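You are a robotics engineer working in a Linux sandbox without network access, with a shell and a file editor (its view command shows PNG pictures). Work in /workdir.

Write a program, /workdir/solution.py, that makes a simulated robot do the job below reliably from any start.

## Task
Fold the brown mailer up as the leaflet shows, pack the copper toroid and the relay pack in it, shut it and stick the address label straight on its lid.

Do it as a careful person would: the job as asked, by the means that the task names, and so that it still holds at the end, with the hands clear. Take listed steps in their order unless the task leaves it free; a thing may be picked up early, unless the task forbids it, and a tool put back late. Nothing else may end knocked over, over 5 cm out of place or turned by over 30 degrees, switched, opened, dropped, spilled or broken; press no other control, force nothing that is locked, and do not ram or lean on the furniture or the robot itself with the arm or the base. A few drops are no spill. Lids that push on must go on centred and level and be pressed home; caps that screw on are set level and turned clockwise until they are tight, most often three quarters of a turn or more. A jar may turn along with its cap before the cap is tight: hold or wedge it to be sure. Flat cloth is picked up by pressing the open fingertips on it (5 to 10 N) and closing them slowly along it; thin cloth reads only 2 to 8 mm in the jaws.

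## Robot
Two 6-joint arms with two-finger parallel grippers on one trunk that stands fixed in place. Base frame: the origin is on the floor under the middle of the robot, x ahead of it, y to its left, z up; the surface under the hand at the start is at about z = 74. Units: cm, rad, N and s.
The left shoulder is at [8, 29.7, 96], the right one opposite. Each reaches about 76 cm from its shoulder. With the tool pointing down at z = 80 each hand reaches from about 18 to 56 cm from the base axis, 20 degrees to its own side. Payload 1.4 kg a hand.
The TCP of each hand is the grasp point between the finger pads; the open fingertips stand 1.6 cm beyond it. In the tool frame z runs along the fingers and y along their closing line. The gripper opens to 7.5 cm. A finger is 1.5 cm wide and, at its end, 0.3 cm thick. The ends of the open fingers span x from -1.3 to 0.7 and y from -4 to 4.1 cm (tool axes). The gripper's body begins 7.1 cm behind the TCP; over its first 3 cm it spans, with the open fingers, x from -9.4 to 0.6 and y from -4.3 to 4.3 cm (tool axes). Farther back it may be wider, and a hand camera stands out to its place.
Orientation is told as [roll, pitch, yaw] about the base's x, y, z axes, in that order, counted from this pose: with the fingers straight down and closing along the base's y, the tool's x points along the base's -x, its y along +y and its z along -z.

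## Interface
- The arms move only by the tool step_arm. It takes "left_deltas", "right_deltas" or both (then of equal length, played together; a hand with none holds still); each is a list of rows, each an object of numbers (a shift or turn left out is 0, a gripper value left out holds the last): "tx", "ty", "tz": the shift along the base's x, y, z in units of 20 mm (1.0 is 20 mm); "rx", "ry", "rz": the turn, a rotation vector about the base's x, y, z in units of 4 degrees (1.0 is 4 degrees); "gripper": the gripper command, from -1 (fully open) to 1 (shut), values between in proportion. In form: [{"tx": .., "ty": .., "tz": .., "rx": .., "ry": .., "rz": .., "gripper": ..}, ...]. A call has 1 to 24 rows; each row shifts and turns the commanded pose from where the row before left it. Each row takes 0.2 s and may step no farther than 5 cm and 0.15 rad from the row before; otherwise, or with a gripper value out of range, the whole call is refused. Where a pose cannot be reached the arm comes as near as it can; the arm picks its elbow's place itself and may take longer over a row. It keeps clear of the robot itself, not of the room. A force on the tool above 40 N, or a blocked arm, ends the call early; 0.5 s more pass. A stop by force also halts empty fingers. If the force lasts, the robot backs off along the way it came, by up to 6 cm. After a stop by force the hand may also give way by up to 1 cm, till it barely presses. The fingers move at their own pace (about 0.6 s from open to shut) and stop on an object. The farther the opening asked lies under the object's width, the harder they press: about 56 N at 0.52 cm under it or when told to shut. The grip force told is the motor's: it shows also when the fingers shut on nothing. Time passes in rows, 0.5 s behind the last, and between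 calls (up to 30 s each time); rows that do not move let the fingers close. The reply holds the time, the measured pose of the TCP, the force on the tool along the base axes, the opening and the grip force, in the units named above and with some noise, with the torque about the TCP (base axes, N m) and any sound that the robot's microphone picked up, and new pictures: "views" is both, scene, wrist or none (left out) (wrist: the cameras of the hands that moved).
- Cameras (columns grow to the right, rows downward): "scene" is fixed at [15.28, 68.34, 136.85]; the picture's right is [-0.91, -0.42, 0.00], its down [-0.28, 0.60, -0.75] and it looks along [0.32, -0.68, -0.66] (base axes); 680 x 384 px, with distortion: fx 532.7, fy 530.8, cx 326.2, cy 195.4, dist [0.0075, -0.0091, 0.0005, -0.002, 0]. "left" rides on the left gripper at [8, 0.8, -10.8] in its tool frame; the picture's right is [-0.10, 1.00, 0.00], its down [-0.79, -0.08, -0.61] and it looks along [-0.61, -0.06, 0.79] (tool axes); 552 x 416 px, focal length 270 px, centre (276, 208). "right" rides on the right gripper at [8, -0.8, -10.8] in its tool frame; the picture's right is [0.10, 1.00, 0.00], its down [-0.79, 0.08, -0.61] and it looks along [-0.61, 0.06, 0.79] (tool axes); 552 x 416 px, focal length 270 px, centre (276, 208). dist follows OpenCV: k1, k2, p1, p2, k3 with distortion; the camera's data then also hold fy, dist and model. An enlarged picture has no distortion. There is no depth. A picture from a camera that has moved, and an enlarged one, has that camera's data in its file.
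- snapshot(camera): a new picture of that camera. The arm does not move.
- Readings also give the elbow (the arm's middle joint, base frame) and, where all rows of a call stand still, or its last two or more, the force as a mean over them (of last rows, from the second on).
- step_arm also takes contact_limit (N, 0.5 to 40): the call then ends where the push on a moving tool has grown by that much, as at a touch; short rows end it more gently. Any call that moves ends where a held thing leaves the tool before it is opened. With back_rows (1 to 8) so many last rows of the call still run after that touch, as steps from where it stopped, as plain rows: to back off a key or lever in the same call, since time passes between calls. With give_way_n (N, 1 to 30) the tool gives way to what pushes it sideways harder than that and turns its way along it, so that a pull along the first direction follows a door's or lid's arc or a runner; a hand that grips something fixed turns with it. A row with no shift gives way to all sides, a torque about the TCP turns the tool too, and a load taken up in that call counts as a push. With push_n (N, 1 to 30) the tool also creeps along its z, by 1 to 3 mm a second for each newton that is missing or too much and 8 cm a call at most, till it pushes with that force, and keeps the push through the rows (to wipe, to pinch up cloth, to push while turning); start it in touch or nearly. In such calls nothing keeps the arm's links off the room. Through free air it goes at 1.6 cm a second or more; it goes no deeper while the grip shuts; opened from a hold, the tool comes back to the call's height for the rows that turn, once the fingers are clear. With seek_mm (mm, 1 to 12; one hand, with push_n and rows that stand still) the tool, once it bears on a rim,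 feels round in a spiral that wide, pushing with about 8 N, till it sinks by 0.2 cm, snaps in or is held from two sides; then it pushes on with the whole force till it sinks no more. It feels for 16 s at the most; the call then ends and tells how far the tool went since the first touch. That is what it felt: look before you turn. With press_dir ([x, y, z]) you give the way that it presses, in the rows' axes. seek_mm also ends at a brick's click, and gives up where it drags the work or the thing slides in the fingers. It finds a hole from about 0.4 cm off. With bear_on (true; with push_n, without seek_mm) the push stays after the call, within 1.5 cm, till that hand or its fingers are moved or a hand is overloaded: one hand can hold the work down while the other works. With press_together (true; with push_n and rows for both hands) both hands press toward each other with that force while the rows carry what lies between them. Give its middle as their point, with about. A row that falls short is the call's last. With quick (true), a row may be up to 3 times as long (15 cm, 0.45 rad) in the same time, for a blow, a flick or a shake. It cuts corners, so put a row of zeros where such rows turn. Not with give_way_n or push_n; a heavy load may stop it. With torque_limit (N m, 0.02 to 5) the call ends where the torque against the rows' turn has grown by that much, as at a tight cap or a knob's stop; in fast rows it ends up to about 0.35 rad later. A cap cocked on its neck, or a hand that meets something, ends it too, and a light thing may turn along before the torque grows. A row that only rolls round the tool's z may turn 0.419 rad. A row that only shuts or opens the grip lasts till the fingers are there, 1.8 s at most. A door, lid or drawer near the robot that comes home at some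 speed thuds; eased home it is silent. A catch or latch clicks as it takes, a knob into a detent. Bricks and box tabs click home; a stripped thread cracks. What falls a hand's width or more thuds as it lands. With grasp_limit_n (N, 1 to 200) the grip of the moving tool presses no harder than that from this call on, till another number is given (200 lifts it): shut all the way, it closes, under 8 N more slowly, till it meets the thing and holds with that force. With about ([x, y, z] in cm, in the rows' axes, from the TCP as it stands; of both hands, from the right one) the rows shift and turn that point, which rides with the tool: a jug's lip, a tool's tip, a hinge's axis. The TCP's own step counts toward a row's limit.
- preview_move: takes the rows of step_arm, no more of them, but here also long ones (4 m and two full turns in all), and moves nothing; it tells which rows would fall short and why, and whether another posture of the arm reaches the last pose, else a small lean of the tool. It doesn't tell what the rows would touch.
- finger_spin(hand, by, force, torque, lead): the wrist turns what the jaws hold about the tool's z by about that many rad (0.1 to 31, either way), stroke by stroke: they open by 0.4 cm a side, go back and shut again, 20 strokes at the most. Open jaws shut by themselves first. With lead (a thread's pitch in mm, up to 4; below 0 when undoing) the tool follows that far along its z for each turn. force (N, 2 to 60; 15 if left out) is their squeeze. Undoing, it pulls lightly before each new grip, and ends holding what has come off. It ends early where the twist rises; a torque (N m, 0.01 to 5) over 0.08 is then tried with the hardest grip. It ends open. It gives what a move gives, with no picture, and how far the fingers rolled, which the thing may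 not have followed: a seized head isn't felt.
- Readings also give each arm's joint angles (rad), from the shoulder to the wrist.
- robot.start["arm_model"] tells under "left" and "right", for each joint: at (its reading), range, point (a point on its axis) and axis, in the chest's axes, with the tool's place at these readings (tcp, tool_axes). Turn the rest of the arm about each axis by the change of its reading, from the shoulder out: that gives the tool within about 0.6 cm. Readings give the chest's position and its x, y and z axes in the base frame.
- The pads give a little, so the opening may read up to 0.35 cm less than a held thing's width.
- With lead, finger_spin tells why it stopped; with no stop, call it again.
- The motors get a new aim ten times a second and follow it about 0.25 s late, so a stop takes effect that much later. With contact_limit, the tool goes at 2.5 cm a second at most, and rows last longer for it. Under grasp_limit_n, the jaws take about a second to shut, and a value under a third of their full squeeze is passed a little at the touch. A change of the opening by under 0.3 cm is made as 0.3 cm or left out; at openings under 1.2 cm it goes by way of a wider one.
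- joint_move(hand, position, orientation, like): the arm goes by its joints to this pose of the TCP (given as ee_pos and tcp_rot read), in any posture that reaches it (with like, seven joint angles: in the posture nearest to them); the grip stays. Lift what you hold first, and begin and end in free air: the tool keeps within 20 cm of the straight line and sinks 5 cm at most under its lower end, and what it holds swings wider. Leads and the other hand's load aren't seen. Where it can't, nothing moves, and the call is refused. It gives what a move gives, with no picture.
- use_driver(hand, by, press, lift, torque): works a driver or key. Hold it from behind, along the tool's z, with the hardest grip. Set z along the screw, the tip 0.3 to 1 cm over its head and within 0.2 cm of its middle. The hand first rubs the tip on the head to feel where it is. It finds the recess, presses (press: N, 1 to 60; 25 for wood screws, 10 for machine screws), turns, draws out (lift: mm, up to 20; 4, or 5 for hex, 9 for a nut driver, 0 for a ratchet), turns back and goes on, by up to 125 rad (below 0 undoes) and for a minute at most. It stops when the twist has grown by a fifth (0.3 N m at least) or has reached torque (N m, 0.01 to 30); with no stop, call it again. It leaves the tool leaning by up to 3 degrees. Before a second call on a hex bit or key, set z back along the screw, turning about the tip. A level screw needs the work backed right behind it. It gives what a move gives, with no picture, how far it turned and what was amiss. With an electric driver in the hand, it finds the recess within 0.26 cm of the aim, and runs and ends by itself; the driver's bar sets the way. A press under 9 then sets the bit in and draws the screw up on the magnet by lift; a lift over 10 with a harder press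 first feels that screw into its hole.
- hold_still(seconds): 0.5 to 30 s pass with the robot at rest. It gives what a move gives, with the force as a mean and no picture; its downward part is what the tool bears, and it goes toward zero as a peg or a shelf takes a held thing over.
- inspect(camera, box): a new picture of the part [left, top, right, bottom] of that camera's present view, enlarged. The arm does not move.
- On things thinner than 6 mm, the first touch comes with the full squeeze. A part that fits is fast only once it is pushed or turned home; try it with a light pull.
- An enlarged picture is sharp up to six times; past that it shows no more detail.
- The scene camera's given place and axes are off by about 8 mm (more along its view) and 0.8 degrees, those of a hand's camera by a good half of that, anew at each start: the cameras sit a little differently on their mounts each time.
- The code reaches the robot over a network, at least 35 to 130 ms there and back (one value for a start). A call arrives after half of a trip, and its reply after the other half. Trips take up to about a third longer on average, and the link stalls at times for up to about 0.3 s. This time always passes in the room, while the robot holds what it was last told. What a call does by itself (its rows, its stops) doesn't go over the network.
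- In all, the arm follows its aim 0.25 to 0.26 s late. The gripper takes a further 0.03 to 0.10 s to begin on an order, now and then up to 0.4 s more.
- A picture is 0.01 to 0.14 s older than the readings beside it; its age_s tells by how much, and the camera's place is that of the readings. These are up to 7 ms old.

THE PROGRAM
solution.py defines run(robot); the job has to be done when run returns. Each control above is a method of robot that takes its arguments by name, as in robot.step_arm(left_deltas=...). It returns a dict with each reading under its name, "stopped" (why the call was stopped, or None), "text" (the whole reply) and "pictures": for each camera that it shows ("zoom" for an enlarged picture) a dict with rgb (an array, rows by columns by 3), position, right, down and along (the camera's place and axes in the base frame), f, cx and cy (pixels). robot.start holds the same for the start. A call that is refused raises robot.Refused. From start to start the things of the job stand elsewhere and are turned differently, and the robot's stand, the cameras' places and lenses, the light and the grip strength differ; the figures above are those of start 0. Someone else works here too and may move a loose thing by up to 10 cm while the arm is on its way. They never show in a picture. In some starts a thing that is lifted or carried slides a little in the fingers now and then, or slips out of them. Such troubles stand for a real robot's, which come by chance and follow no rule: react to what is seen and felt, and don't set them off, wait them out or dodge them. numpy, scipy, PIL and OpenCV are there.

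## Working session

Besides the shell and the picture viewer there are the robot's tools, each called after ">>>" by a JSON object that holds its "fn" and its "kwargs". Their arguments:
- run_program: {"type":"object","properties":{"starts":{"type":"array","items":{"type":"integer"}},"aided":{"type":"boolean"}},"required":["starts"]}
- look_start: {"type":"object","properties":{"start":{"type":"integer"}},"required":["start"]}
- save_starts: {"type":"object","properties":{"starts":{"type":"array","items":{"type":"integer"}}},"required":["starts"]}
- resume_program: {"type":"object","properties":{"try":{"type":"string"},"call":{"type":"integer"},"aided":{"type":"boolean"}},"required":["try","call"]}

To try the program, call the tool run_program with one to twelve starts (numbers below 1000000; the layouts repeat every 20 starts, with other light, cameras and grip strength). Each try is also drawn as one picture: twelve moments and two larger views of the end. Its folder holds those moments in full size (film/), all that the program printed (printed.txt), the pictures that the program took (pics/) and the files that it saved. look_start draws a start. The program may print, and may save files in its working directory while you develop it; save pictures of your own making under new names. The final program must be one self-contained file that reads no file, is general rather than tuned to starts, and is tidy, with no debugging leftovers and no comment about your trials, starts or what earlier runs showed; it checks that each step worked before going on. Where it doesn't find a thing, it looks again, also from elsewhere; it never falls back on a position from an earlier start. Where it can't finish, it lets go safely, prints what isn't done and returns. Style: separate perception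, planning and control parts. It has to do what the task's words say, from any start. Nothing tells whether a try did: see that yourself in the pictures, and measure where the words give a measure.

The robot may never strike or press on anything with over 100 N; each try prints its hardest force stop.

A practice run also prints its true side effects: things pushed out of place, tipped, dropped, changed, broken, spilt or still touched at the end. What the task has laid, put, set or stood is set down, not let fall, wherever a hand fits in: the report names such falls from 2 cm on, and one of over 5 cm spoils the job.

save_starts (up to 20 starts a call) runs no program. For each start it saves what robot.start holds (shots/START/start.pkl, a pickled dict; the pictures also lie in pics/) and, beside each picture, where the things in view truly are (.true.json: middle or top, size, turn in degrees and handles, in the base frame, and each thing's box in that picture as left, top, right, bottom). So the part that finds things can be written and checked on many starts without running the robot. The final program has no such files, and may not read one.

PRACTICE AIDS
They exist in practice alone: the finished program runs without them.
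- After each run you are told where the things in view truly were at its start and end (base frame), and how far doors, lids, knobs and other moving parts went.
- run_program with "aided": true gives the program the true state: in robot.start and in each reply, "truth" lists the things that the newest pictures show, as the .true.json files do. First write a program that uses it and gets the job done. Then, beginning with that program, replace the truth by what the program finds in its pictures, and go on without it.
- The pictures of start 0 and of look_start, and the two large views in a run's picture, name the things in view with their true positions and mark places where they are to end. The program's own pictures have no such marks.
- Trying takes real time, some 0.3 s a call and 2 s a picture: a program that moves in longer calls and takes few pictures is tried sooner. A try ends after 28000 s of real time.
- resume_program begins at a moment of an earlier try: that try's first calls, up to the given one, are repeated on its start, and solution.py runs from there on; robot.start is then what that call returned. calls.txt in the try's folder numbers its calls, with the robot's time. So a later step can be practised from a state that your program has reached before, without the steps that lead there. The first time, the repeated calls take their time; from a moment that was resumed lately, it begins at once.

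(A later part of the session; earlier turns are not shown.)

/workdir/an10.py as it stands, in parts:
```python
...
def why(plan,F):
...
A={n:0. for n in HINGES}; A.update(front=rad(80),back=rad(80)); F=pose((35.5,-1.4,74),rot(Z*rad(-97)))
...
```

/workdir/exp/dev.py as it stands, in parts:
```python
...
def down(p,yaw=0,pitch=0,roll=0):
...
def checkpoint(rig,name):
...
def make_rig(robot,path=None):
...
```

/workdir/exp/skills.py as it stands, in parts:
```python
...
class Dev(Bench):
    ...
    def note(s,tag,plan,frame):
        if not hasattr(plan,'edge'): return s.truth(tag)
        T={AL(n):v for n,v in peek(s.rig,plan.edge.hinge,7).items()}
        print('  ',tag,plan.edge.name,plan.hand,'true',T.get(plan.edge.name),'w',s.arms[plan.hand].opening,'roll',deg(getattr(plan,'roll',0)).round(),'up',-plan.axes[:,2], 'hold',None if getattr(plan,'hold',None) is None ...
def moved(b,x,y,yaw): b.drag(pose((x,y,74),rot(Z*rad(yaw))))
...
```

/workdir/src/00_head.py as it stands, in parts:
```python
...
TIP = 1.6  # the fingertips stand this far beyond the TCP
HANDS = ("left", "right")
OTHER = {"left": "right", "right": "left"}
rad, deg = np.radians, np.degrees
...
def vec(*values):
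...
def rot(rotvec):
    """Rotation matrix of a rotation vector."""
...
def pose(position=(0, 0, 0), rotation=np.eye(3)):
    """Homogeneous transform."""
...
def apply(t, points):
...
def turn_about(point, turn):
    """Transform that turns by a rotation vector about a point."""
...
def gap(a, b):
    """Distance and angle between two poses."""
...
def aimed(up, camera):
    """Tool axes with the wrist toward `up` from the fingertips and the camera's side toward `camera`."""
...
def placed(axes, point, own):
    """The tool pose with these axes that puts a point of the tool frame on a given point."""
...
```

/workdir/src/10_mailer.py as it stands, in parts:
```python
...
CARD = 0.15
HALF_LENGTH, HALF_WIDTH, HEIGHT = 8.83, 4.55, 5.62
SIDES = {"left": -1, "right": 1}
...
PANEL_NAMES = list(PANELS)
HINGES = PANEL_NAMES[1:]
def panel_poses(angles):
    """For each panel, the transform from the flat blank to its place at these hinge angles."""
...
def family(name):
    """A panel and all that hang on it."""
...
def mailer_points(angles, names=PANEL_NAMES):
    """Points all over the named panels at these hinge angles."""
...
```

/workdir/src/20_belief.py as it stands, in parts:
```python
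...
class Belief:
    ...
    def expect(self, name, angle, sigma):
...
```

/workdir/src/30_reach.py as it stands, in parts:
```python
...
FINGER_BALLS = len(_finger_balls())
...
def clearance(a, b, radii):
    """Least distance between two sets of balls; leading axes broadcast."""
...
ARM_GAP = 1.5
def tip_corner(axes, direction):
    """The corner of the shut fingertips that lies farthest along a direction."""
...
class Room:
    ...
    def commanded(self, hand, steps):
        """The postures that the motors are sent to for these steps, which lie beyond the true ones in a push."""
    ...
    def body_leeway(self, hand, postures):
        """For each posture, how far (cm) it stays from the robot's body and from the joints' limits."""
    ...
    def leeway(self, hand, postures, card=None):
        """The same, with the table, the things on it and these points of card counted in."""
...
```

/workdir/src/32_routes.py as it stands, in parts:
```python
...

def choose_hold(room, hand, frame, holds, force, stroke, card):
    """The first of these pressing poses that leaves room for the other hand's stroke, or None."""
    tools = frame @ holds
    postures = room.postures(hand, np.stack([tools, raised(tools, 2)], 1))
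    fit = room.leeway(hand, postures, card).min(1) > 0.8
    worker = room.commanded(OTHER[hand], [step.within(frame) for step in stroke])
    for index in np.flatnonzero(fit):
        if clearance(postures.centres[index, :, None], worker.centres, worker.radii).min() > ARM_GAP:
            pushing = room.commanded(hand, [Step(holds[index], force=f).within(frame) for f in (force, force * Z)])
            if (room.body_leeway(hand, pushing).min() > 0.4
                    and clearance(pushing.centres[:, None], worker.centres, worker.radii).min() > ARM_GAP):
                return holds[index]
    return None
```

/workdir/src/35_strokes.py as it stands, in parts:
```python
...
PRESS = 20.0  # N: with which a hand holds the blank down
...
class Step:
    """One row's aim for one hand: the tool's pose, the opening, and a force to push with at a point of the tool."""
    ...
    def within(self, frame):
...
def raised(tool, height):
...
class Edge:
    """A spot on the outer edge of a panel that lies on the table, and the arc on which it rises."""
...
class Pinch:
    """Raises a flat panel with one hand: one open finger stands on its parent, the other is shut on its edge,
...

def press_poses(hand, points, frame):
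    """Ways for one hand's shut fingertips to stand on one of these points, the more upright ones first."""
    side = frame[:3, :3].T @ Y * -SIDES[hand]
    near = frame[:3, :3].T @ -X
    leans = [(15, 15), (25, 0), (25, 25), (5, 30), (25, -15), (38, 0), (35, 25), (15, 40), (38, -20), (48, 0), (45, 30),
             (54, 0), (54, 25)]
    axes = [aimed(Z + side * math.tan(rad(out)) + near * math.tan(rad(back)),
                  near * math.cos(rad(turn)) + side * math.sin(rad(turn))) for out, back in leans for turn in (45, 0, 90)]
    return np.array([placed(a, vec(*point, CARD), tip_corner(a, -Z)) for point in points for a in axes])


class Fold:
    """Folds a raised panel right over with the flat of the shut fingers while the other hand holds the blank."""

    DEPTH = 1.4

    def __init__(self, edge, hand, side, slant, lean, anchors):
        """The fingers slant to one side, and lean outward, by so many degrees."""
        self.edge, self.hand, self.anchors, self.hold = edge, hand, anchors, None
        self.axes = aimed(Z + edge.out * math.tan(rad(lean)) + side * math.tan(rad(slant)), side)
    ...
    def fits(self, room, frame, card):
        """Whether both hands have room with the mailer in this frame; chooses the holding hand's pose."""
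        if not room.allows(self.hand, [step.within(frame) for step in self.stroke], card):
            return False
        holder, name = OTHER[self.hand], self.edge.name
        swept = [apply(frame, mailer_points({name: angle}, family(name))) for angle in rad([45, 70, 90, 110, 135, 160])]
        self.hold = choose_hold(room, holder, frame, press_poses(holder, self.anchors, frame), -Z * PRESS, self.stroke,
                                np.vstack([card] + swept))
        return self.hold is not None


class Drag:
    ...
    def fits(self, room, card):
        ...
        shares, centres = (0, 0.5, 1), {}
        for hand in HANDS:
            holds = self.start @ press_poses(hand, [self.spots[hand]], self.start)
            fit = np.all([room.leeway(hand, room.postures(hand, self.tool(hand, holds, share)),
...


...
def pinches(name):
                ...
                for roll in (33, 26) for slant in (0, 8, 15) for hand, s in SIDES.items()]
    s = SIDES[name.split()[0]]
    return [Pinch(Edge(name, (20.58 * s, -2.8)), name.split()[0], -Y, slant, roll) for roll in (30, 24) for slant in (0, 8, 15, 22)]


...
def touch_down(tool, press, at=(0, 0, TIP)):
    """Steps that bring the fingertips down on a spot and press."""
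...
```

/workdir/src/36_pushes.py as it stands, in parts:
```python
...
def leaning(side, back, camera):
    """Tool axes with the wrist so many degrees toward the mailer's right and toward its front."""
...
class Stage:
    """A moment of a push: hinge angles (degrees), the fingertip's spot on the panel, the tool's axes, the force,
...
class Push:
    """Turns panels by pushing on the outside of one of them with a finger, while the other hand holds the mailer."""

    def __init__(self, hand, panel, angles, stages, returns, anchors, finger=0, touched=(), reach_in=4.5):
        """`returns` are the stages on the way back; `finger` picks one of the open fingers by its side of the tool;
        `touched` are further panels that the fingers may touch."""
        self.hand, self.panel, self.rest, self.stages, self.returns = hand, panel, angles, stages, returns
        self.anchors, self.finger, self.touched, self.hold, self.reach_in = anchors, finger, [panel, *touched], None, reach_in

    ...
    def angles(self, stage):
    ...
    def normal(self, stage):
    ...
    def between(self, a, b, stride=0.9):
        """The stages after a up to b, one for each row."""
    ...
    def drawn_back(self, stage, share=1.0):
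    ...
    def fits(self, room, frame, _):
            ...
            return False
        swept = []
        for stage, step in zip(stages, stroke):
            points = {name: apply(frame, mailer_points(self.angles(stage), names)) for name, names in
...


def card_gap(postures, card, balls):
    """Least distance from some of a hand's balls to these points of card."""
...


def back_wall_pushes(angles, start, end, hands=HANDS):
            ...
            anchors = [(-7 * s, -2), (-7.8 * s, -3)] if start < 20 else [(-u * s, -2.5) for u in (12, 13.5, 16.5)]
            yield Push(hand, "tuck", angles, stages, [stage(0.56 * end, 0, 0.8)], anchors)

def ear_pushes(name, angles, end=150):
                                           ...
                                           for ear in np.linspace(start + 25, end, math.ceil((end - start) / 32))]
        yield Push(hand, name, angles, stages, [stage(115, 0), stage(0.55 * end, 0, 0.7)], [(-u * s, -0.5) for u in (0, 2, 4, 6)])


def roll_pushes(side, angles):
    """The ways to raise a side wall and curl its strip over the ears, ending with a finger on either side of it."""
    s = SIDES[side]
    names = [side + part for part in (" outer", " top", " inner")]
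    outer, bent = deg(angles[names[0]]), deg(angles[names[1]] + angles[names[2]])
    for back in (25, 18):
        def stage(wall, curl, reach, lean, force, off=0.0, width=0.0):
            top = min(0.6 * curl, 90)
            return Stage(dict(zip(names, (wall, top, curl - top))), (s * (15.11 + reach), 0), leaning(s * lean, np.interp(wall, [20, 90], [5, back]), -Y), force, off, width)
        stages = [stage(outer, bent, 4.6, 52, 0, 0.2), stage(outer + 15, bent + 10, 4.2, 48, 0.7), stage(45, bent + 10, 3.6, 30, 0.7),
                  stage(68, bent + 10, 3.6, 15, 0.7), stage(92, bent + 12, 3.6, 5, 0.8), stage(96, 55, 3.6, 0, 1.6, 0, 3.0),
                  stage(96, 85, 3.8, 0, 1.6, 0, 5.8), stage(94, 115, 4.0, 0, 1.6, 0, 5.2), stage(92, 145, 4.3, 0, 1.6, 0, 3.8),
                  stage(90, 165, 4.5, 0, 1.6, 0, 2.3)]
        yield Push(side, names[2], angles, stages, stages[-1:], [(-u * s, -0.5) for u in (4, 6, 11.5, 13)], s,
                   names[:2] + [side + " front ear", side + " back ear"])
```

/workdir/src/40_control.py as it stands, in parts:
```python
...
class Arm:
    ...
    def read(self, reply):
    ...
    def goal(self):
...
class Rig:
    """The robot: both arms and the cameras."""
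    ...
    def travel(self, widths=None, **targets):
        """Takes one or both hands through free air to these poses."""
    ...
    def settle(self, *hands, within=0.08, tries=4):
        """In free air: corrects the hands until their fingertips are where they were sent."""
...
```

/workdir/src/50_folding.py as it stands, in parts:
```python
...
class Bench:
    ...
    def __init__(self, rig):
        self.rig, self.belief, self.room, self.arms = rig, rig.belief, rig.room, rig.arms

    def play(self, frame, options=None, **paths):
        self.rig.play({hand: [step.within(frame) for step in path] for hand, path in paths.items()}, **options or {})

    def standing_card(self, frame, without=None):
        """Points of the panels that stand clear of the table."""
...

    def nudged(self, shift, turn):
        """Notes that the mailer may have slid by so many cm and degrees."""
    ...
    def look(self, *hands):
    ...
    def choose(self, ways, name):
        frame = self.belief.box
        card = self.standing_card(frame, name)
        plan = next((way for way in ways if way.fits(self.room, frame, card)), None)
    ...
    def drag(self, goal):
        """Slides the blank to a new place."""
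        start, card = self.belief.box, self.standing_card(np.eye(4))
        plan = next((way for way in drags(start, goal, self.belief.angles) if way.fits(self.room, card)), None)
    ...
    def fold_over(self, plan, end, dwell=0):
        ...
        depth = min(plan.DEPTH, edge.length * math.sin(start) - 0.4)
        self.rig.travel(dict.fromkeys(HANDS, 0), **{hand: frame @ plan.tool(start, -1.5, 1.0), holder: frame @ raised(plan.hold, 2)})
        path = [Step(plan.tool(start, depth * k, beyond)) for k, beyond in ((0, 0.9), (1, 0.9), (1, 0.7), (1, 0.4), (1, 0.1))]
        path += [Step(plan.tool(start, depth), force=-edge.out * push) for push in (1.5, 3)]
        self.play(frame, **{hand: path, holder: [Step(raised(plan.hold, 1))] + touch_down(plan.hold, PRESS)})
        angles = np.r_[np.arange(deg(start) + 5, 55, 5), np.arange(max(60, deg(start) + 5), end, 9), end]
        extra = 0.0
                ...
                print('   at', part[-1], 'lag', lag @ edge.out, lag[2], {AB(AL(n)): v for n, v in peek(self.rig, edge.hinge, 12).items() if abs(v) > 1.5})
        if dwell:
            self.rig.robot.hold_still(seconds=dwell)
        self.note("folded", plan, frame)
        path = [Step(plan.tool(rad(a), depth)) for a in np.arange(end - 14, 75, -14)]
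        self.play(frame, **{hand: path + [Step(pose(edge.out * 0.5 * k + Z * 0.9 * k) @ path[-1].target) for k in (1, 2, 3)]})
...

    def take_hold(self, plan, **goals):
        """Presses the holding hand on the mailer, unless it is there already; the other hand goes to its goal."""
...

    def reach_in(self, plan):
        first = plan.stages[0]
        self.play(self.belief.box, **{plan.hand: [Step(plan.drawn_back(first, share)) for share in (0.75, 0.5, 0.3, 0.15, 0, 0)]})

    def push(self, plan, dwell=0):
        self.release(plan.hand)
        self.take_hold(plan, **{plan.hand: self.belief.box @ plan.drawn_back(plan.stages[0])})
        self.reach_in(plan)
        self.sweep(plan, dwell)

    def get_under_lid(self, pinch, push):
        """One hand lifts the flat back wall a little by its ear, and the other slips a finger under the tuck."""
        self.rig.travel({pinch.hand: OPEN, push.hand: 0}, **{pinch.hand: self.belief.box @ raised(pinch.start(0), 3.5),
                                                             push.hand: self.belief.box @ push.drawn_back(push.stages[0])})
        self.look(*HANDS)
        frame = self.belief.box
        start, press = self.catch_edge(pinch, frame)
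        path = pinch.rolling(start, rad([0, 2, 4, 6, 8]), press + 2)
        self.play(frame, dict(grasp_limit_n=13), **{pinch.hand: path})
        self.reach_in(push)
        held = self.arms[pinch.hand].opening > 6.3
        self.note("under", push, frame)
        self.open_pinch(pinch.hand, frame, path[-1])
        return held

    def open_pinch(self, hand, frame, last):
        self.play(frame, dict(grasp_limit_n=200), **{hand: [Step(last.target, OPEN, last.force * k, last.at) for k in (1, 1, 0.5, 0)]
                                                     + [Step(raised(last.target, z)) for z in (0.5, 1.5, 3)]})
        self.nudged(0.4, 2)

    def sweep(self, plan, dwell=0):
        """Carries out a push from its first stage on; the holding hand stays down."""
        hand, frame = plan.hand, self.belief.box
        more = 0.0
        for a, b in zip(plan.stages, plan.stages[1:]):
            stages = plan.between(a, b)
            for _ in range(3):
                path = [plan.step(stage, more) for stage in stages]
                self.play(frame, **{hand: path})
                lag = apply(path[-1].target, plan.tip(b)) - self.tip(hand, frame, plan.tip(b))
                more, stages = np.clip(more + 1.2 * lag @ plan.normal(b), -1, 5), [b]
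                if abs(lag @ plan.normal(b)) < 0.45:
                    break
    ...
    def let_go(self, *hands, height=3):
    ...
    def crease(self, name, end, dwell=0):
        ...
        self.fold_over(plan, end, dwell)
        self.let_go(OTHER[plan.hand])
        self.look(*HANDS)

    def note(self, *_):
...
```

>>> {"fn": "resume_program", "kwargs": {"try": "073_start14", "call": 260, "aided": true}}

```text
start 14: the program ran to its end; ended at 394 s after 31 calls; force stops 0; side effects: order front is still touched; picture: runs/075_start14/film.png
truly, at the start (base frame, cm): brown mailer middle [38.2, 2.4, 74.1], turned -85.0 degrees; copper toroid middle [48.5, 26.3, 74.8], turned 20.0 degrees; brown mailer inside top [38.6, 2.4, 74.3], turned -85.0 degrees; relay pack middle [32.5, 27.2, 74.8], turned -124.0 degrees; address label middle [57.9, -29.0, 81.6], turned -109.0 degrees; brown mailer left wall top middle [36.9, 17.1, 74.1], turned to -0.0 degrees (shut 90.0, open 0.0); brown mailer left inner wall middle [36.7, 20.1, 74.1], turned to -0.0 degrees (shut 90.0, open 0.0); brown mailer left outer wall middle [37.2, 14.0, 74.1], turned to -0.0 degrees (shut 90.0, open 0.0); brown mailer right front ear middle [32.0, -8.7, 74.1], turned to -0.0 degrees (shut 90.0, open 0.0); brown mailer left front ear middle [30.2, 12.1, 74.1], turned to -0.0 degrees (shut 90.0, open 0.0); brown mailer front wall middle [31.0, 1.7, 74.1], turned to 0.0 degrees (shut 90.0, open 0.0); brown mailer left back ear middle [44.5, 13.4, 74.1], turned to 0.0 degrees (shut 90.0, open 0.0); brown mailer right outer wall middle [39.3, -9.2, 74.1], turned to -0.0 degrees (shut 90.0, open 0.0); brown mailer right wall top middle [39.5, -12.4, 74.1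], turned to -0.0 degrees (shut 90.0, open 0.0); brown mailer right inner wall middle [39.8, -15.4, 74.1], turned to -0.0 degrees (shut 90.0, open 0.0); brown mailer left lid wing middle [51.8, 13.3, 74.1], turned to 0.0 degrees (shut 90.0, open 0.0)
truly, at the end (base frame, cm): brown mailer middle [40.0, -0.9, 74.2], turned -88.0 degrees; copper toroid middle [48.5, 26.3, 74.8], turned 20.0 degrees; brown mailer inside top [40.4, -0.9, 74.3], turned -88.0 degrees; relay pack middle [32.5, 27.2, 74.8], turned -124.0 degrees; address label middle [57.9, -29.0, 81.6], turned -109.0 degrees; brown mailer left front ear middle [37.1, 7.6, 76.9], turned to 86.7 degrees (shut 90.0, open 0.0); brown mailer front wall middle [35.4, -1.1, 76.9], turned to 88.4 degrees (shut 90.0, open 0.0); brown mailer right wall top middle [40.3, -9.4, 79.7], turned to 94.6 degrees (shut 90.0, open 0.0); brown mailer left outer wall middle [39.6, 10.7, 74.2], turned to 0.6 degrees (shut 90.0, open 0.0); brown mailer left back ear middle [43.6, 7.8, 77.4], turned to 87.4 degrees (shut 90.0, open 0.0); brown mailer right lid wing middle [49.1, -10.3, 83.2], turned to -1.4 degrees (shut 90.0, open 0.0); brown mailer right inner wall middle [40.3, -9.0, 77.0], turned to 84.6 degrees (shut 90.0, open 0.0); brown mailer right outer wall middle [40.3, -9.8, 77.0], turned to 89.5 degrees (shut 90.0, open 0.0); brown mailer right back ear middle [44.2, -9.3, 77.4], turned to 89.2 degrees (shut 90.0, open 0.0); brown mailer right front ear middle [37.6, -9.5, 76.8], turned to 89.3 degrees (shut 90.0, open 0.0); brown mailer left wall top middle [39.5, 13.9, 74.3], turned to 0.7 degrees (shut 90.0, open 0.0)
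truly, parts that move: brown mailer left wall top turns from 90 (shut) to 0 (open) degrees: -0 at the start, -0 to 0.8 on the way, 0.7 at the end; brown mailer left inner wall turns from 90 (shut) to 0 (open) degrees: -0 at the start, -0 to -0 on the way, -0 at the end; brown mailer left outer wall turns from 90 (shut) to 0 (open) degrees: -0 at the start, -0 to 0.7 on the way, 0.6 at the end; brown mailer right front ear turns from 90 (shut) to 0 (open) degrees: -0 at the start, -0 to 89.4 on the way, 89.3 at the end; brown mailer left front ear turns from 90 (shut) to 0 (open) degrees: -0 at the start, -0 to 86.7 on the way, 86.7 at the end; brown mailer front wall turns from 90 (shut) to 0 (open) degrees: 0 at the start, 0 to 88.4 on the way, 88.4 at the end; brown mailer left back ear turns from 90 (shut) to 0 (open) degrees: 0 at the start, 0 to 87.4 on the way, 87.4 at the end; brown mailer right outer wall turns from 90 (shut) to 0 (open) degrees: -0 at the start, -0 to 89.8 on the way, 89.5 at the end
[8.14 0.41 1.79] ['stopped', 'text', 'time', 'chest position', 'chest axes', 'truth', 'pictures']
3 sq [40.1, -0.8, 74.2] -88.0 0 bw=65 fw=88 lbe=87 lfe=86 low=0 lwt=0 rbe=89 rfe=89 riw=103 row=89 rwt=77
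w 0.87 34.3 [-0.9, 0.6, 6.5] tip [8.12 0.45 1.79] ['stopped', 'text', 'time', 'chest position', 'chest axes', 'truth', 'pictures']
4 sq [40.1, -0.8, 74.2] -88.0 0 bw=65 fw=88 lbe=87 lfe=86 low=0 lwt=0 rbe=89 rfe=89 riw=103 row=89 rwt=77
time: 382.9
left_ee_pos: [35.22, 3.79, 78.42]
left_tcp_rot: [0.061, -0.499, -1.55]
left_wrist_force: [-0.2, 0.0, 0.4]
left_mean force: [0.15, -0.05, 0.17]
left_moment: [0.12, 0.08, -0.03]
left_grip_width: 0.2
left_finger_force: 58.7
left_joint angles: [0.667, 0.499, 0.0, 2.065, 0.199, 1.234, -0.801]
left_elbow: [17.49, 20.98, 119.2]
right_ee_pos: [39.69, -9.19, 77.32]
right_tcp_rot: [0.061, -0.452, -0.045]
right_wrist_force: [-0.9, 0.6, 6.5]
right_mean force: [0.06, 0.47, 7.02]
right_moment: [-0.31, 0.22, 0.05]
right_grip_width: 0.87
right_finger_force: 34.3
right_joint angles: [0.581, 0.534, 0.0, 2.058, 0.141, 1.78, 0.569]
right_elbow: [18.92, -21.51, 118.71]
right joints allow a turn about the tool's z of: [1.396, -0.698]
chest position: [-0.02, -0.0, 96.01]
chest axes: [[1.0, 0.0, 0.0001], [0.0, 1.0, 0.0], [-0.0001, 0.0, 1.0]]
w 2.99 0.1 [2.7, -0.8, -2.5] tip [ 8.51 -3.41  8.2 ] ['stopped', 'text', 'time', 'chest position', 'chest axes', 'truth', 'pictures']
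5 open [40.0, -0.9, 74.2] -88.0 0 bw=65 fw=88 lbe=87 lfe=86 low=0 lwt=0 rbe=89 rfe=89 riw=100 row=89 rwt=78
   [280] heard: click
w 0.0 45.3 [-0.3, 0.1, 12.1] tip [8.64 0.28 6.1 ] ['stopped', 'text', 'time', 'chest position', 'chest axes', 'heard', 'truth', 'pictures']
6 press5 [40.0, -0.9, 74.2] -88.0 0 fw=88 lbe=87 lfe=86 lwt=0 rbe=89 rfe=89 riw=92 rlw=-1 row=89 rwt=86
w 0.0 44.8 [-0.2, 0.5, 17.4] tip [8.72 0.03 5.93] ['stopped', 'text', 'time', 'chest position', 'chest axes', 'truth', 'pictures']
7 press12 [40.0, -0.9, 74.2] -88.0 0 fw=88 lbe=87 lfe=86 lwt=0 rbe=89 rfe=89 riw=88 rlw=-1 row=89 rwt=91
w 0.0 45.4 [-1.9, 1.0, 22.5] tip [ 8.93 -0.27  5.66] ['stopped', 'text', 'time', 'chest position', 'chest axes', 'truth', 'pictures']
8 press20 [40.0, -0.9, 74.2] -88.0 0 fw=88 lbe=87 lfe=86 lwt=0 rbe=89 rfe=89 riw=84 rlw=-1 row=89 rwt=94
w 0.0 45.5 [-0.3, 0.7, -3.3] tip [ 8.55  0.55 10.78] ['stopped', 'text', 'time', 'chest position', 'chest axes', 'truth', 'pictures']
9 up [40.0, -0.9, 74.2] -88.0 0 fw=88 lbe=87 lfe=86 lwt=0 rbe=89 rfe=89 riw=84 rlw=-1 row=89 rwt=94
```

```bash
cd /workdir
python3 - <<'E'
p='src/35_strokes.py'; s=open(p).read()
old=s[s.index("def press_poses("):s.index("class Fold:")]
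new='''class Press:
    """Holds the mailer down with the shut fingertips."""

    width, touched = 0.0, ()

    def __init__(self, axes, point, force=PRESS):
        self.tool, self.force = placed(axes, point, tip_corner(axes, -Z)), -Z * force
        self.approach = raised(self.tool, 2)

    def taking(self):
        return [Step(raised(self.tool, 1))] + touch_down(self.tool, -self.force[2])

    def leaving(self):
        return [Step(self.tool, force=-Z * press) for press in (5, 0)] + [Step(raised(self.tool, z)) for z in (0.5, 1.5, 3)]


def presses(hand, points, frame, touched=()):
    """Ways for one hand to press on one of these points, the more upright ones first."""
    side = frame[:3, :3].T @ Y * -SIDES[hand]
    near = frame[:3, :3].T @ -X
    leans = [(15, 15), (25, 0), (25, 25), (5, 30), (25, -15), (38, 0), (35, 25), (15, 40), (38, -20), (48, 0), (45, 30),
             (54, 0), (54, 25)]
    axes = [aimed(Z + side * math.tan(rad(out)) + near * math.tan(rad(back)),
                  near * math.cos(rad(turn)) + side * math.sin(rad(turn))) for out, back in leans for turn in (45, 0, 90)]
    holds = [Press(a, vec(*point, CARD)[:3]) for point in points for a in axes]
    for hold in holds:
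        hold.touched = touched
    return holds


class Grip:
    """Holds the mailer by the faces of its front wall, and sets that wall upright."""

    width, touched, force = 3.5, ("front",), -Z * 5

    def __init__(self, hand, angles, along, slant):
        side = SIDES[hand] * X
        self.flat = placed(aimed(-Y + side * math.tan(rad(slant)), side), vec(0, -HALF_WIDTH - 2.8, CARD / 2) + along * side, (0, 0, TIP))
        self.start, self.tool = angles["front"], self.at(rad(89))
        self.approach = self.at(self.start) @ pose(-5 * Z)

    def at(self, wall, tilt=0.0):
        """The tool's pose with the wall at an angle and the mailer tilted about its back edge."""
        return turn_about(HALF_WIDTH * Y, -tilt * X) @ panel_poses({"front": wall})["front"] @ self.flat

    def taking(self):
        tool = self.at(self.start)
        return [Step(tool @ pose(-Z * back)) for back in (4, 2.5, 1.2, 0, 0)] + [Step(tool, 0)] * 4

    def leaving(self):
        return [Step(self.tool, self.width)] * 3 + [Step(self.tool @ pose(-Z * back)) for back in (1, 3, 5)]


def grips(hand, angles):
    return [Grip(hand, angles, along, slant) for slant in (28, 38) for along in (4.4, 3.2)]


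'''
s=s.replace(old,new)
s=s.replace('''        swept = [apply(frame, mailer_points({name: angle}, family(name))) for angle in rad([45, 70, 90, 110, 135, 160])]
        self.hold = choose_hold(room, holder, frame, press_poses(holder, self.anchors, frame), -Z * PRESS, self.stroke,
                                np.vstack([card] + swept))
''','''        swept = [{name: angle} for angle in rad([45, 70, 90, 110, 135, 160])]
        self.hold = choose_hold(room, holder, frame, presses(holder, self.anchors, frame), self.stroke, swept)
''')
s=s.replace("holds = self.start @ press_poses(hand, [self.spots[hand]], self.start)","holds = self.start @ np.array([hold.tool for hold in presses(hand, [self.spots[hand]], self.start)])")
s=s.replace('''    s = SIDES[name.split()[0]]
    return [Pinch(Edge(name, (20.58 * s, -2.8)), name.split()[0], -Y, slant, roll) for roll in (30, 24) for slant in (0, 8, 15, 22)]
''','')
open(p,'w').write(s)

p='src/32_routes.py'; s=open(p).read()
s=s[:s.index("def choose_hold")]+'''def standing_card(frame, states, without=()):
    """Points of the panels that stand clear of the table, for each of these sets of hinge angles."""
    points = np.vstack([mailer_points(angles, [name for name in PANEL_NAMES if name not in without]) for angles in states])
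    return apply(frame, points[points[:, 2] > 0.6])


def choose_hold(room, hand, frame, holds, stroke, states):
    """The first of these holds that leaves room for the other hand's stroke and for the panels it moves, or None."""
    postures = room.postures(hand, frame @ np.array([[hold.tool, hold.approach] for hold in holds]), holds[0].width)
    fit = room.leeway(hand, postures, standing_card(frame, states, holds[0].touched)).min(1) > 0.6
    worker = room.commanded(OTHER[hand], [step.within(frame) for step in stroke])
    for index in np.flatnonzero(fit):
        if clearance(postures.centres[index, :, None], worker.centres, worker.radii).min() > ARM_GAP:
            pushing = room.commanded(hand, [Step(holds[index].tool, force=holds[index].force).within(frame)])
            if room.body_leeway(hand, pushing).min() > 0.4 and clearance(pushing.centres, worker.centres, worker.radii).min() > ARM_GAP:
                return holds[index]
    return None
'''
open(p,'w').write(s)

p='src/36_pushes.py'; s=open(p).read()
s=s.replace("returns, anchors, finger=0, touched=(), reach_in=4.5):","returns, holds, finger=0, touched=(), reach_in=4.5):")
s=s.replace("`touched` are further panels that the fingers may touch.","`touched` are further panels that the fingers may touch; `holds` gives the other hand's choices for a frame.")
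s=s.replace("self.anchors, self.finger, self.touched, self.hold, self.reach_in = anchors, finger,","self.holds, self.finger, self.touched, self.hold, self.reach_in = holds, finger,")
old=s[s.index("        swept = []\n"):s.index("def card_gap")]
new='''        states = [self.angles(stage) for stage in stages]
        others = [name for name in PANEL_NAMES if name not in self.touched]
        for state, step in zip(states, stroke):
            postures = room.postures(self.hand, frame @ step.target, step.width)
            if (card_gap(postures, standing_card(frame, [state], self.touched), slice(None)) < 0.2
                    or card_gap(postures, standing_card(frame, [state], others), slice(FINGER_BALLS, None)) < 0.4):
                return False
        self.hold = choose_hold(room, OTHER[self.hand], frame, self.holds(frame), stroke + ends, states)
        return self.hold is not None


def pressing(hand, points, touched=()):
    return lambda frame: presses(hand, points, frame, touched)


'''
s=s.replace(old,new)
s=s.replace("[stage(0.56 * end, 0, 0.8)], anchors)","[stage(0.56 * end, 0, 0.8)], pressing(OTHER[hand], anchors))")
s=s.replace("[(-u * s, -0.5) for u in (0, 2, 4, 6)])","\n                   pressing(OTHER[hand], [(-u * s, -0.5) for u in (0, 2, 4, 6)]))").replace(", \n",",\n")
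s=s[:s.index("def roll_pushes")]+'''def roll_pushes(side, angles):
    """The ways to raise a side wall and curl its strip over the ears, ending with a finger on either side of it."""
    s = SIDES[side]
    names = [side + part for part in (" outer", " top", " inner")]
    for back in (25, 18):
        def stage(wall, top, inner, reach, lean, force, width=0.0):
            return Stage(dict(zip(names, (wall, top, inner))), (s * (15.11 + reach), np.interp(wall, [15, 70], [-2.2, 0])),
                         leaning(s * lean, np.interp(wall, [20, 90], [5, back]), -Y), force, 0, width)
        stages = [stage(5, 4, 3, 4.4, 52, 0), stage(15, 12, 6, 4.2, 48, 0.7), stage(40, 22, 10, 3.6, 32, 0.7),
                  stage(65, 22, 10, 3.6, 15, 0.7), stage(88, 24, 10, 3.6, 5, 0.8), stage(92, 48, 12, 3.6, 0, 1.6, 3.0),
                  stage(91, 76, 12, 3.8, 0, 1.6, 5.8), stage(90, 96, 20, 4.0, 0, 1.6, 5.2),
                  stage(90, 96, 48, 4.2, 0, 1.6, 3.8), stage(90, 90, 70, 4.2, 0, 1.6, 2.4)]
        yield Push(side, names[2], {**angles, "front": rad(89)}, stages, stages[-1:], lambda _: grips(OTHER[side], angles), s,
                   names[:2] + [side + " front ear", side + " back ear"])
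'''
open(p,'w').write(s)

p='src/50_folding.py'; s=open(p).read()
s=s.replace("rig, rig.belief, rig.room, rig.arms\n","rig, rig.belief, rig.room, rig.arms\n        self.holding = {}\n")
old=s[s.index("    def standing_card"):s.index("    def nudged")]
s=s.replace(old,"")
s=s.replace("card = self.standing_card(frame, name)","card = standing_card(frame, [self.belief.angles], family(name))")
s=s.replace("self.standing_card(np.eye(4))","standing_card(np.eye(4), [self.belief.angles])")
s=s.replace("holder: frame @ raised(plan.hold, 2)})","holder: frame @ plan.hold.approach})")
s=s.replace("        self.play(frame, **{hand: path, holder: [Step(raised(plan.hold, 1))] + touch_down(plan.hold, PRESS)})\n","        self.play(frame, **{hand: path, holder: plan.hold.taking()})\n        self.holding[holder] = (frame, plan.hold)\n")
s=s.replace("        self.let_go(OTHER[plan.hand])\n","        self.release(OTHER[plan.hand])\n")
old=s[s.index("    def take_hold"):s.index("    def reach_in")]
new='''    def take_hold(self, holder, hold, widths=None, **goals):
        """Brings the holding hand to its hold, unless it is there already; the other hand goes to its goal."""
        widths = dict(widths or {})
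        there = holder in self.holding and gap(self.holding[holder][1].tool, hold.tool)[0] < 0.1
        self.release(*goals, *[] if there else [holder])
        if not there:
            widths[holder], goals[holder] = hold.width, self.belief.box @ hold.approach
        if goals:
            self.rig.travel(widths, **goals)
        if not there:
            self.look(*goals)
            self.play(self.belief.box, **{holder: hold.taking()})
            self.holding[holder] = (self.belief.box, hold)

    def release(self, *hands):
        """Takes these hands off the mailer, if they hold it."""
        held = {hand: self.holding.pop(hand) for hand in hands if hand in self.holding}
        if held:
            self.rig.play({hand: [step.within(frame) for step in hold.leaving()] for hand, (frame, hold) in held.items()})

'''
s=s.replace(old,new)
s=s.replace('''        self.release(plan.hand)
        self.take_hold(plan, **{plan.hand: self.belief.box @ plan.drawn_back(plan.stages[0])})
        self.reach_in(plan)
        self.sweep(plan, dwell)
''','''        first = plan.stages[0]
        self.take_hold(OTHER[plan.hand], plan.hold, {plan.hand: first.width}, **{plan.hand: self.belief.box @ plan.drawn_back(first)})
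        self.reach_in(plan)
        self.sweep(plan)
        self.come_back(plan, dwell)

    def roll(self, side):
        """Raises a side wall, rolls its strip over the ears and presses the tab home."""
        plan, holder, s = self.choose(roll_pushes(side, self.belief.angles), side + " outer"), OTHER[side], SIDES[side]
        axes, grip = plan.stages[0].axes, plan.hold
        under = lambda out, height=0.0: placed(axes, vec(s * (19.2 + out), -2.2, 0.95 + height), tip_corner(axes, -Z))
        self.take_hold(holder, grip, {side: 0}, **{side: self.belief.box @ under(3.5, 2)})
        frame = self.belief.box
        self.play(frame, **{holder: [Step(grip.at(grip.start, rad(tilt))) for tilt in (3, 7, 11, 15, 18, 18)],
                            side: [Step(under(3.5, height)) for height in (1.5, 1, 0.6, 0.3, 0.1, 0)]})
        self.rig.settle(side, within=0.15, tries=2)
        self.play(frame, **{side: [Step(under(out)) for out in (2.6, 1.7, 0.8, 0)]})
        self.note("under", plan, frame)
        lowering = [Step(grip.at(grip.start + (rad(89) - grip.start) * k, rad(18) * (1 - k))) for k in (0.2, 0.4, 0.6, 0.8, 1)]
        self.play(frame, **{holder: lowering + [Step(grip.tool, force=grip.force)],
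                            side: [plan.step(stage) for stage in plan.between(*plan.stages[:2], 0.7)]})
        self.sweep(plan, 1, feedback=False)
        astride = placed(plan.stages[-1].axes, vec(s * 8.4, 0, 1.5), (0, 0, TIP))
        self.play(frame, **{side: [Step(astride, width) for width in (1.7, 1.7, 0.6, 0.6, 0.6, 0.6, 3, 3, 3)]
                                  + [Step(astride @ pose(-Z * back)) for back in (1, 3, 5, 7)]})
        self.nudged(0.3, 1)
        for name, angle in ((" outer", 90), (" top", 78), (" inner", 101), (" front ear", 89.5), (" back ear", 89.5)):
            self.belief.expect(side + name, angle, 1)
        self.belief.expect("front", 88, 3)
        self.look(side)
        ridge = Press(plan.stages[-1].axes, vec(s * 8.4, 0, HEIGHT + 0.2), 12)
        self.play(self.belief.box, **{side: [Step(ridge.approach, 0)] * 3})
        self.rig.settle(side, within=0.12, tries=2)
        self.play(self.belief.box, **{side: ridge.taking()})
        print("heard", self.rig.reply.get("heard"))
        self.play(self.belief.box, **{side: ridge.leaving()})
        self.release(holder)
        for name in (" top", " inner"):
            self.belief.expect(side + name, 90, 1)
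''')
s=s.replace('''    def sweep(self, plan, dwell=0):
        """Carries out a push from its first stage on; the holding hand stays down."""''','''    def sweep(self, plan, first=0, feedback=True):
        """Carries out a push from one of its stages on; the holding hand stays down."""''')
s=s.replace("for a, b in zip(plan.stages, plan.stages[1:]):\n            stages = plan.between(a, b)","for a, b in zip(plan.stages[first:], plan.stages[first + 1:]):\n            stages = plan.between(a, b)")
s=s.replace('''                more, stages = np.clip(more + 1.2 * lag @ plan.normal(b), -1, 5), [b]
                if abs(lag @ plan.normal(b)) < 0.45:''','''                more, stages = np.clip(more + 1.2 * feedback * lag @ plan.normal(b), -1, 5), [b]
                if abs(lag @ plan.normal(b)) < 0.45 or not feedback:''')
s=s.replace('''        if dwell:
            self.rig.robot.hold_still(seconds=dwell)
        self.note("pushed", plan, frame)
''','''
    def come_back(self, plan, dwell):
        """Lets the crease take its set, and follows the panel back."""
        hand, frame = plan.hand, self.belief.box
        if dwell:
            self.rig.robot.hold_still(seconds=dwell)
        self.note("pushed", plan, frame)
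''')
open(p,'w').write(s)
p='exp/skills.py'; s=open(p).read()
s=s.replace("apply(plan.hold,[0,0,TIP])","apply(plan.hold.tool,[0,0,TIP])"); open(p,'w').write(s)
E
cat > exp/e44.py <<'E'
def run(robot):
    rig=make_rig(robot,'070_start14/moved'); b=Dev(rig); A=lambda:rig.belief.angles
    for side in ('right','left'):
        b.roll(side); b.look(*HANDS); checkpoint(rig,side+'_rolled')
E
python3 build.py exp/dev.py exp/skills.py exp/e44.py; cat > an13.py <<'E'
from an10 import *
A.update(front=rad(71),back=rad(65)); A.update({n:rad(88) for n in HINGES if 'ear' in n})
for x,yaw in ((35.5,-97),(38,-90),(40,-90)):
  F=pose((x,-1.4,74),rot(Z*rad(yaw)))
  for side in HANDS:
    B=dict(A)
    if side=='left': B.update({'right '+n:rad(90) for n in ('outer','top','inner')},front=rad(88))
    for p in roll_pushes(side,B):
        why(p,F)
E
python3 an13.py
```

```text
left margin 36.0 lee 2.8 cmd 3.3 [7.4, 7.4, 7.5, 7.3, 7.0, 6.3, 5.9, 5.6, 5.6, 5.1, 4.7, 4.3, 3.9, 3.4, 2.9, 2.6, 2.2, 2.1, 2.0] ('front', 17) fits True
left margin 36.0 lee 2.8 cmd 5.5 [7.4, 7.4, 7.5, 7.3, 7.1, 6.3, 5.9, 5.7, 5.6, 5.1, 4.7, 4.3, 4.0, 3.6, 3.3, 3.1, 2.8, 2.7, 2.7] ('front', 13) fits True
right margin 36.0 lee 1.4 cmd 1.4 [7.4, 7.4, 7.5, 7.3, 7.0, 6.3, 5.9, 5.6, 5.5, 5.1, 4.7, 4.3, 3.9, 3.4, 2.9, 2.6, 2.2, 2.1, 2.0] ('front', 40) fits True
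right margin 36.0 lee 1.4 cmd 1.4 [7.4, 7.4, 7.5, 7.3, 7.1, 6.3, 5.9, 5.7, 5.6, 5.1, 4.7, 4.3, 4.0, 3.6, 3.3, 3.1, 2.8, 2.7, 2.6] ('front', 36) fits True
left margin 36.0 lee 2.8 cmd 4.6 [7.4, 7.4, 7.5, 7.3, 7.0, 6.3, 5.9, 5.6, 5.6, 5.1, 4.7, 4.3, 3.9, 3.4, 2.9, 2.6, 2.2, 2.1, 2.0] ('front', 17) fits True
left margin 36.0 lee 2.8 cmd 6.8 [7.4, 7.4, 7.5, 7.3, 7.1, 6.3, 5.9, 5.7, 5.6, 5.1, 4.7, 4.3, 4.0, 3.6, 3.3, 3.1, 2.8, 2.7, 2.7] ('front', 13) fits True
right margin 36.0 lee 2.8 cmd 4.6 [7.4, 7.4, 7.5, 7.3, 7.0, 6.3, 5.9, 5.6, 5.5, 5.1, 4.7, 4.3, 3.9, 3.4, 2.9, 2.6, 2.2, 2.1, 2.0] ('front', 40) fits True
right margin 36.0 lee 2.8 cmd 6.8 [7.4, 7.4, 7.5, 7.3, 7.1, 6.3, 5.9, 5.7, 5.6, 5.1, 4.7, 4.3, 4.0, 3.6, 3.3, 3.1, 2.8, 2.7, 2.6] ('front', 36) fits True
left margin 36.0 lee 2.8 cmd 6.5 [7.4, 7.4, 7.5, 7.3, 7.0, 6.3, 5.9, 5.6, 5.6, 5.1, 4.7, 4.3, 3.9, 3.4, 2.9, 2.6, 2.2, 2.1, 2.0] ('front', 17) fits True
left margin 36.0 lee 2.8 cmd 7.2 [7.4, 7.4, 7.5, 7.3, 7.1, 6.3, 5.9, 5.7, 5.6, 5.1, 4.7, 4.3, 4.0, 3.6, 3.3, 3.1, 2.8, 2.7, 2.7] ('front', 13) fits True
right margin 36.0 lee 2.8 cmd 6.5 [7.4, 7.4, 7.5, 7.3, 7.0, 6.3, 5.9, 5.6, 5.5, 5.1, 4.7, 4.3, 3.9, 3.4, 2.9, 2.6, 2.2, 2.1, 2.0] ('front', 40) fits True
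right margin 36.0 lee 2.8 cmd 7.2 [7.4, 7.4, 7.5, 7.3, 7.1, 6.3, 5.9, 5.7, 5.6, 5.1, 4.7, 4.3, 4.0, 3.6, 3.3, 3.1, 2.8, 2.7, 2.6] ('front', 36) fits True
```

>>> {"fn": "resume_program", "kwargs": {"try": "070_start14", "call": 221, "aided": true}}

```text
start 14: the program crashed; ended at 383 s after 35 calls; force stops 0; side effects: none; picture: runs/076_start14/film.png
truly, at the start (base frame, cm): brown mailer middle [38.2, 2.4, 74.1], turned -85.0 degrees; copper toroid middle [48.5, 26.3, 74.8], turned 20.0 degrees; brown mailer inside top [38.6, 2.4, 74.3], turned -85.0 degrees; relay pack middle [32.5, 27.2, 74.8], turned -124.0 degrees; address label middle [57.9, -29.0, 81.6], turned -109.0 degrees; brown mailer left wall top middle [36.9, 17.1, 74.1], turned to -0.0 degrees (shut 90.0, open 0.0); brown mailer left inner wall middle [36.7, 20.1, 74.1], turned to -0.0 degrees (shut 90.0, open 0.0); brown mailer left outer wall middle [37.2, 14.0, 74.1], turned to -0.0 degrees (shut 90.0, open 0.0); brown mailer right front ear middle [32.0, -8.7, 74.1], turned to -0.0 degrees (shut 90.0, open 0.0); brown mailer left front ear middle [30.2, 12.1, 74.1], turned to -0.0 degrees (shut 90.0, open 0.0); brown mailer front wall middle [31.0, 1.7, 74.1], turned to 0.0 degrees (shut 90.0, open 0.0); brown mailer left back ear middle [44.5, 13.4, 74.1], turned to 0.0 degrees (shut 90.0, open 0.0); brown mailer right outer wall middle [39.3, -9.2, 74.1], turned to -0.0 degrees (shut 90.0, open 0.0); brown mailer right wall top middle [39.5, -12.4, 74.1], turned to -0.0 degrees (shut 90.0, open 0.0); brown mailer right inner wall middle [39.8, -15.4, 74.1], turned to -0.0 degrees (shut 90.0, open 0.0); brown mailer left lid wing middle [51.8, 13.3, 74.1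], turned to 0.0 degrees (shut 90.0, open 0.0)
truly, at the end (base frame, cm): brown mailer middle [39.9, -0.7, 74.1], turned -88.0 degrees; copper toroid middle [48.5, 26.3, 74.8], turned 20.0 degrees; brown mailer inside top [40.3, -0.7, 74.3], turned -88.0 degrees; relay pack middle [32.5, 27.2, 74.8], turned -124.0 degrees; address label middle [57.9, -29.0, 81.6], turned -109.0 degrees; brown mailer right inner wall middle [40.1, -10.5, 80.0], turned to 56.7 degrees (shut 90.0, open 0.0); brown mailer left front ear middle [36.6, 7.8, 77.1], turned to 86.7 degrees (shut 90.0, open 0.0); brown mailer right wall top middle [40.2, -13.1, 78.7], turned to 54.5 degrees (shut 90.0, open 0.0); brown mailer right front ear middle [37.1, -9.3, 77.1], turned to 88.4 degrees (shut 90.0, open 0.0); brown mailer right back ear middle [44.0, -9.1, 77.4], turned to 89.2 degrees (shut 90.0, open 0.0); brown mailer right outer wall middle [40.2, -11.4, 76.3], turned to 48.8 degrees (shut 90.0, open 0.0); brown mailer front wall middle [34.9, -0.8, 76.9], turned to 80.7 degrees (shut 90.0, open 0.0); brown mailer right lid wing middle [48.9, -10.2, 83.2], turned to -1.4 degrees (shut 90.0, open 0.0); brown mailer left back ear middle [43.5, 8.0, 77.4], turned to 87.4 degrees (shut 90.0, open 0.0); brown mailer left outer wall middle [39.6, 10.9, 74.2], turned to 0.7 degrees (shut 90.0, open 0.0); brown mailer lid middle [48.6, -0.5, 83.2], turned to -0.5 degrees (shut 90.0, open 0.0)
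truly, parts that move: brown mailer left wall top turns from 90 (shut) to 0 (open) degrees: -0 at the start, -0 to 0.8 on the way, 0.8 at the end; brown mailer left inner wall turns from 90 (shut) to 0 (open) degrees: -0 at the start, -0.1 to -0 on the way, -0.1 at the end; brown mailer left outer wall turns from 90 (shut) to 0 (open) degrees: -0 at the start, -0 to 0.7 on the way, 0.7 at the end; brown mailer right front ear turns from 90 (shut) to 0 (open) degrees: -0 at the start, -0 to 90.4 on the way, 88.4 at the end; brown mailer left front ear turns from 90 (shut) to 0 (open) degrees: -0 at the start, -0 to 86.7 on the way, 86.7 at the end; brown mailer front wall turns from 90 (shut) to 0 (open) degrees: 0 at the start, 0 to 89.7 on the way, 80.7 at the end; brown mailer left back ear turns from 90 (shut) to 0 (open) degrees: 0 at the start, 0 to 87.4 on the way, 87.4 at the end; brown mailer right outer wall turns from 90 (shut) to 0 (open) degrees: -0 at the start, -0 to 90.5 on the way, 48.8 at the end
 0.0 {'ri': 11.7, 'lfe': 86.7, 'front': 89.6, 'rt': 34.6, 'ro': 27.7, 'lbe': 87.4, 'rfe': 89.4, 'rbe': 89.0, 'back': 65.4}
   at [65, 22, 10] lag [-0.42  0.46  0.51] more 0.0 {'ri': 7.9, 'lfe': 86.7, 'front': 89.6, 'rt': 28.6, 'ro': 55.9, 'rfe': 89.4, 'lbe': 87.4, 'rbe': 89.0, 'back': 65.4}
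   at [88, 24, 10] lag [-0.24  0.33  0.23] more 0.0 {'ri': 6.1, 'lfe': 86.7, 'rt': 25.2, 'front': 89.6, 'ro': 84.8, 'rfe': 89.4, 'rbe': 89.0, 'lbe': 87.4, 'back': 65.4}
   at [92, 48, 12] lag [-0.16  0.21  0.33] more 0.0 {'ri': 11.7, 'rt': 51.3, 'lfe': 86.7, 'front': 89.6, 'ro': 90.5, 'rfe': 90.4, 'rbe': 90.1, 'lbe': 87.4, 'back': 65.4}
   at [91, 76, 12] lag [ 0.28  0.06 -0.01] more 0.0 {'rt': 79.8, 'ri': 11.3, 'lfe': 86.7, 'ro': 89.2, 'front': 89.6, 'rfe': 89.6, 'rbe': 89.2, 'lbe': 87.4, 'back': 65.4}
   at [90, 96, 20] lag [-0.29  0.07  0.12] more 0.0 {'rt': 97.8, 'ri': 28.1, 'ro': 88.0, 'rfe': 89.2, 'lfe': 86.7, 'front': 89.6, 'rbe': 89.2, 'lbe': 87.4, 'back': 65.4}
   at [90, 96, 48] lag [-0.17 -0.1  -0.1 ] more 0.0 {'ro': 88.7, 'ri': 53.3, 'rt': 98.3, 'rfe': 89.3, 'lfe': 86.7, 'rbe': 89.9, 'front': 89.6, 'lbe': 87.4, 'back': 65.4}
   at [90, 90, 70] lag [ 0.34 -0.09 -0.33] more 0.0 {'ri': 61.9, 'ro': 88.9, 'rfe': 89.3, 'rt': 98.2, 'lfe': 86.7, 'rbe': 89.8, 'front': 89.6, 'lbe': 87.4, 'back': 65.4}
   CHEAT box [39.59 -1.27] -89.2
3 look n 51 box 39.73 -0.81 -88.1 true [39.9, -0.7, 74.1] -88.0 0 back=65/64 front=89/89 lbe=87/87 lfe=86/86 lo=0/0 lt=0/1 rbe=89/89 rfe=88/88 ri=56/56 ro=50/49 rt=54/53 t 373.8
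heard None
4 look n 153 box 39.69 -0.84 -88.4 true [39.9, -0.7, 74.1] -88.0 0 front=80/80 lbe=87/87 lfe=86/86 lo=0/0 rbe=89/89 rfe=88/88 ri=56/56 ro=48/48 rt=54/53 rg=-1/-1 t 383.3
CHECKPOINT right_rolled call 256
Traceback (most recent call last):
  File "solution.py", line 1695, in run
    b.roll(side); b.look(*HANDS); checkpoint(rig,side+'_rolled')
    ~~~~~~^^^^^^
  File "solution.py", line 1477, in roll
    plan, holder, s = self.choose(roll_pushes(side, self.belief.angles), side + " outer"), OTHER[side], SIDES[side]
                      ~~~~~~~~~~~^^^^^^^^^^^^^^^^^^^^^^^^^^^^^^^^^^^^^^^^^^^^^^^^^^^^^^^^
  File "solution.py", line 1340, in choose
    raise Trouble(f"no room to fold the {name}")
<run_path>.Trouble: no room to fold the left outer
```

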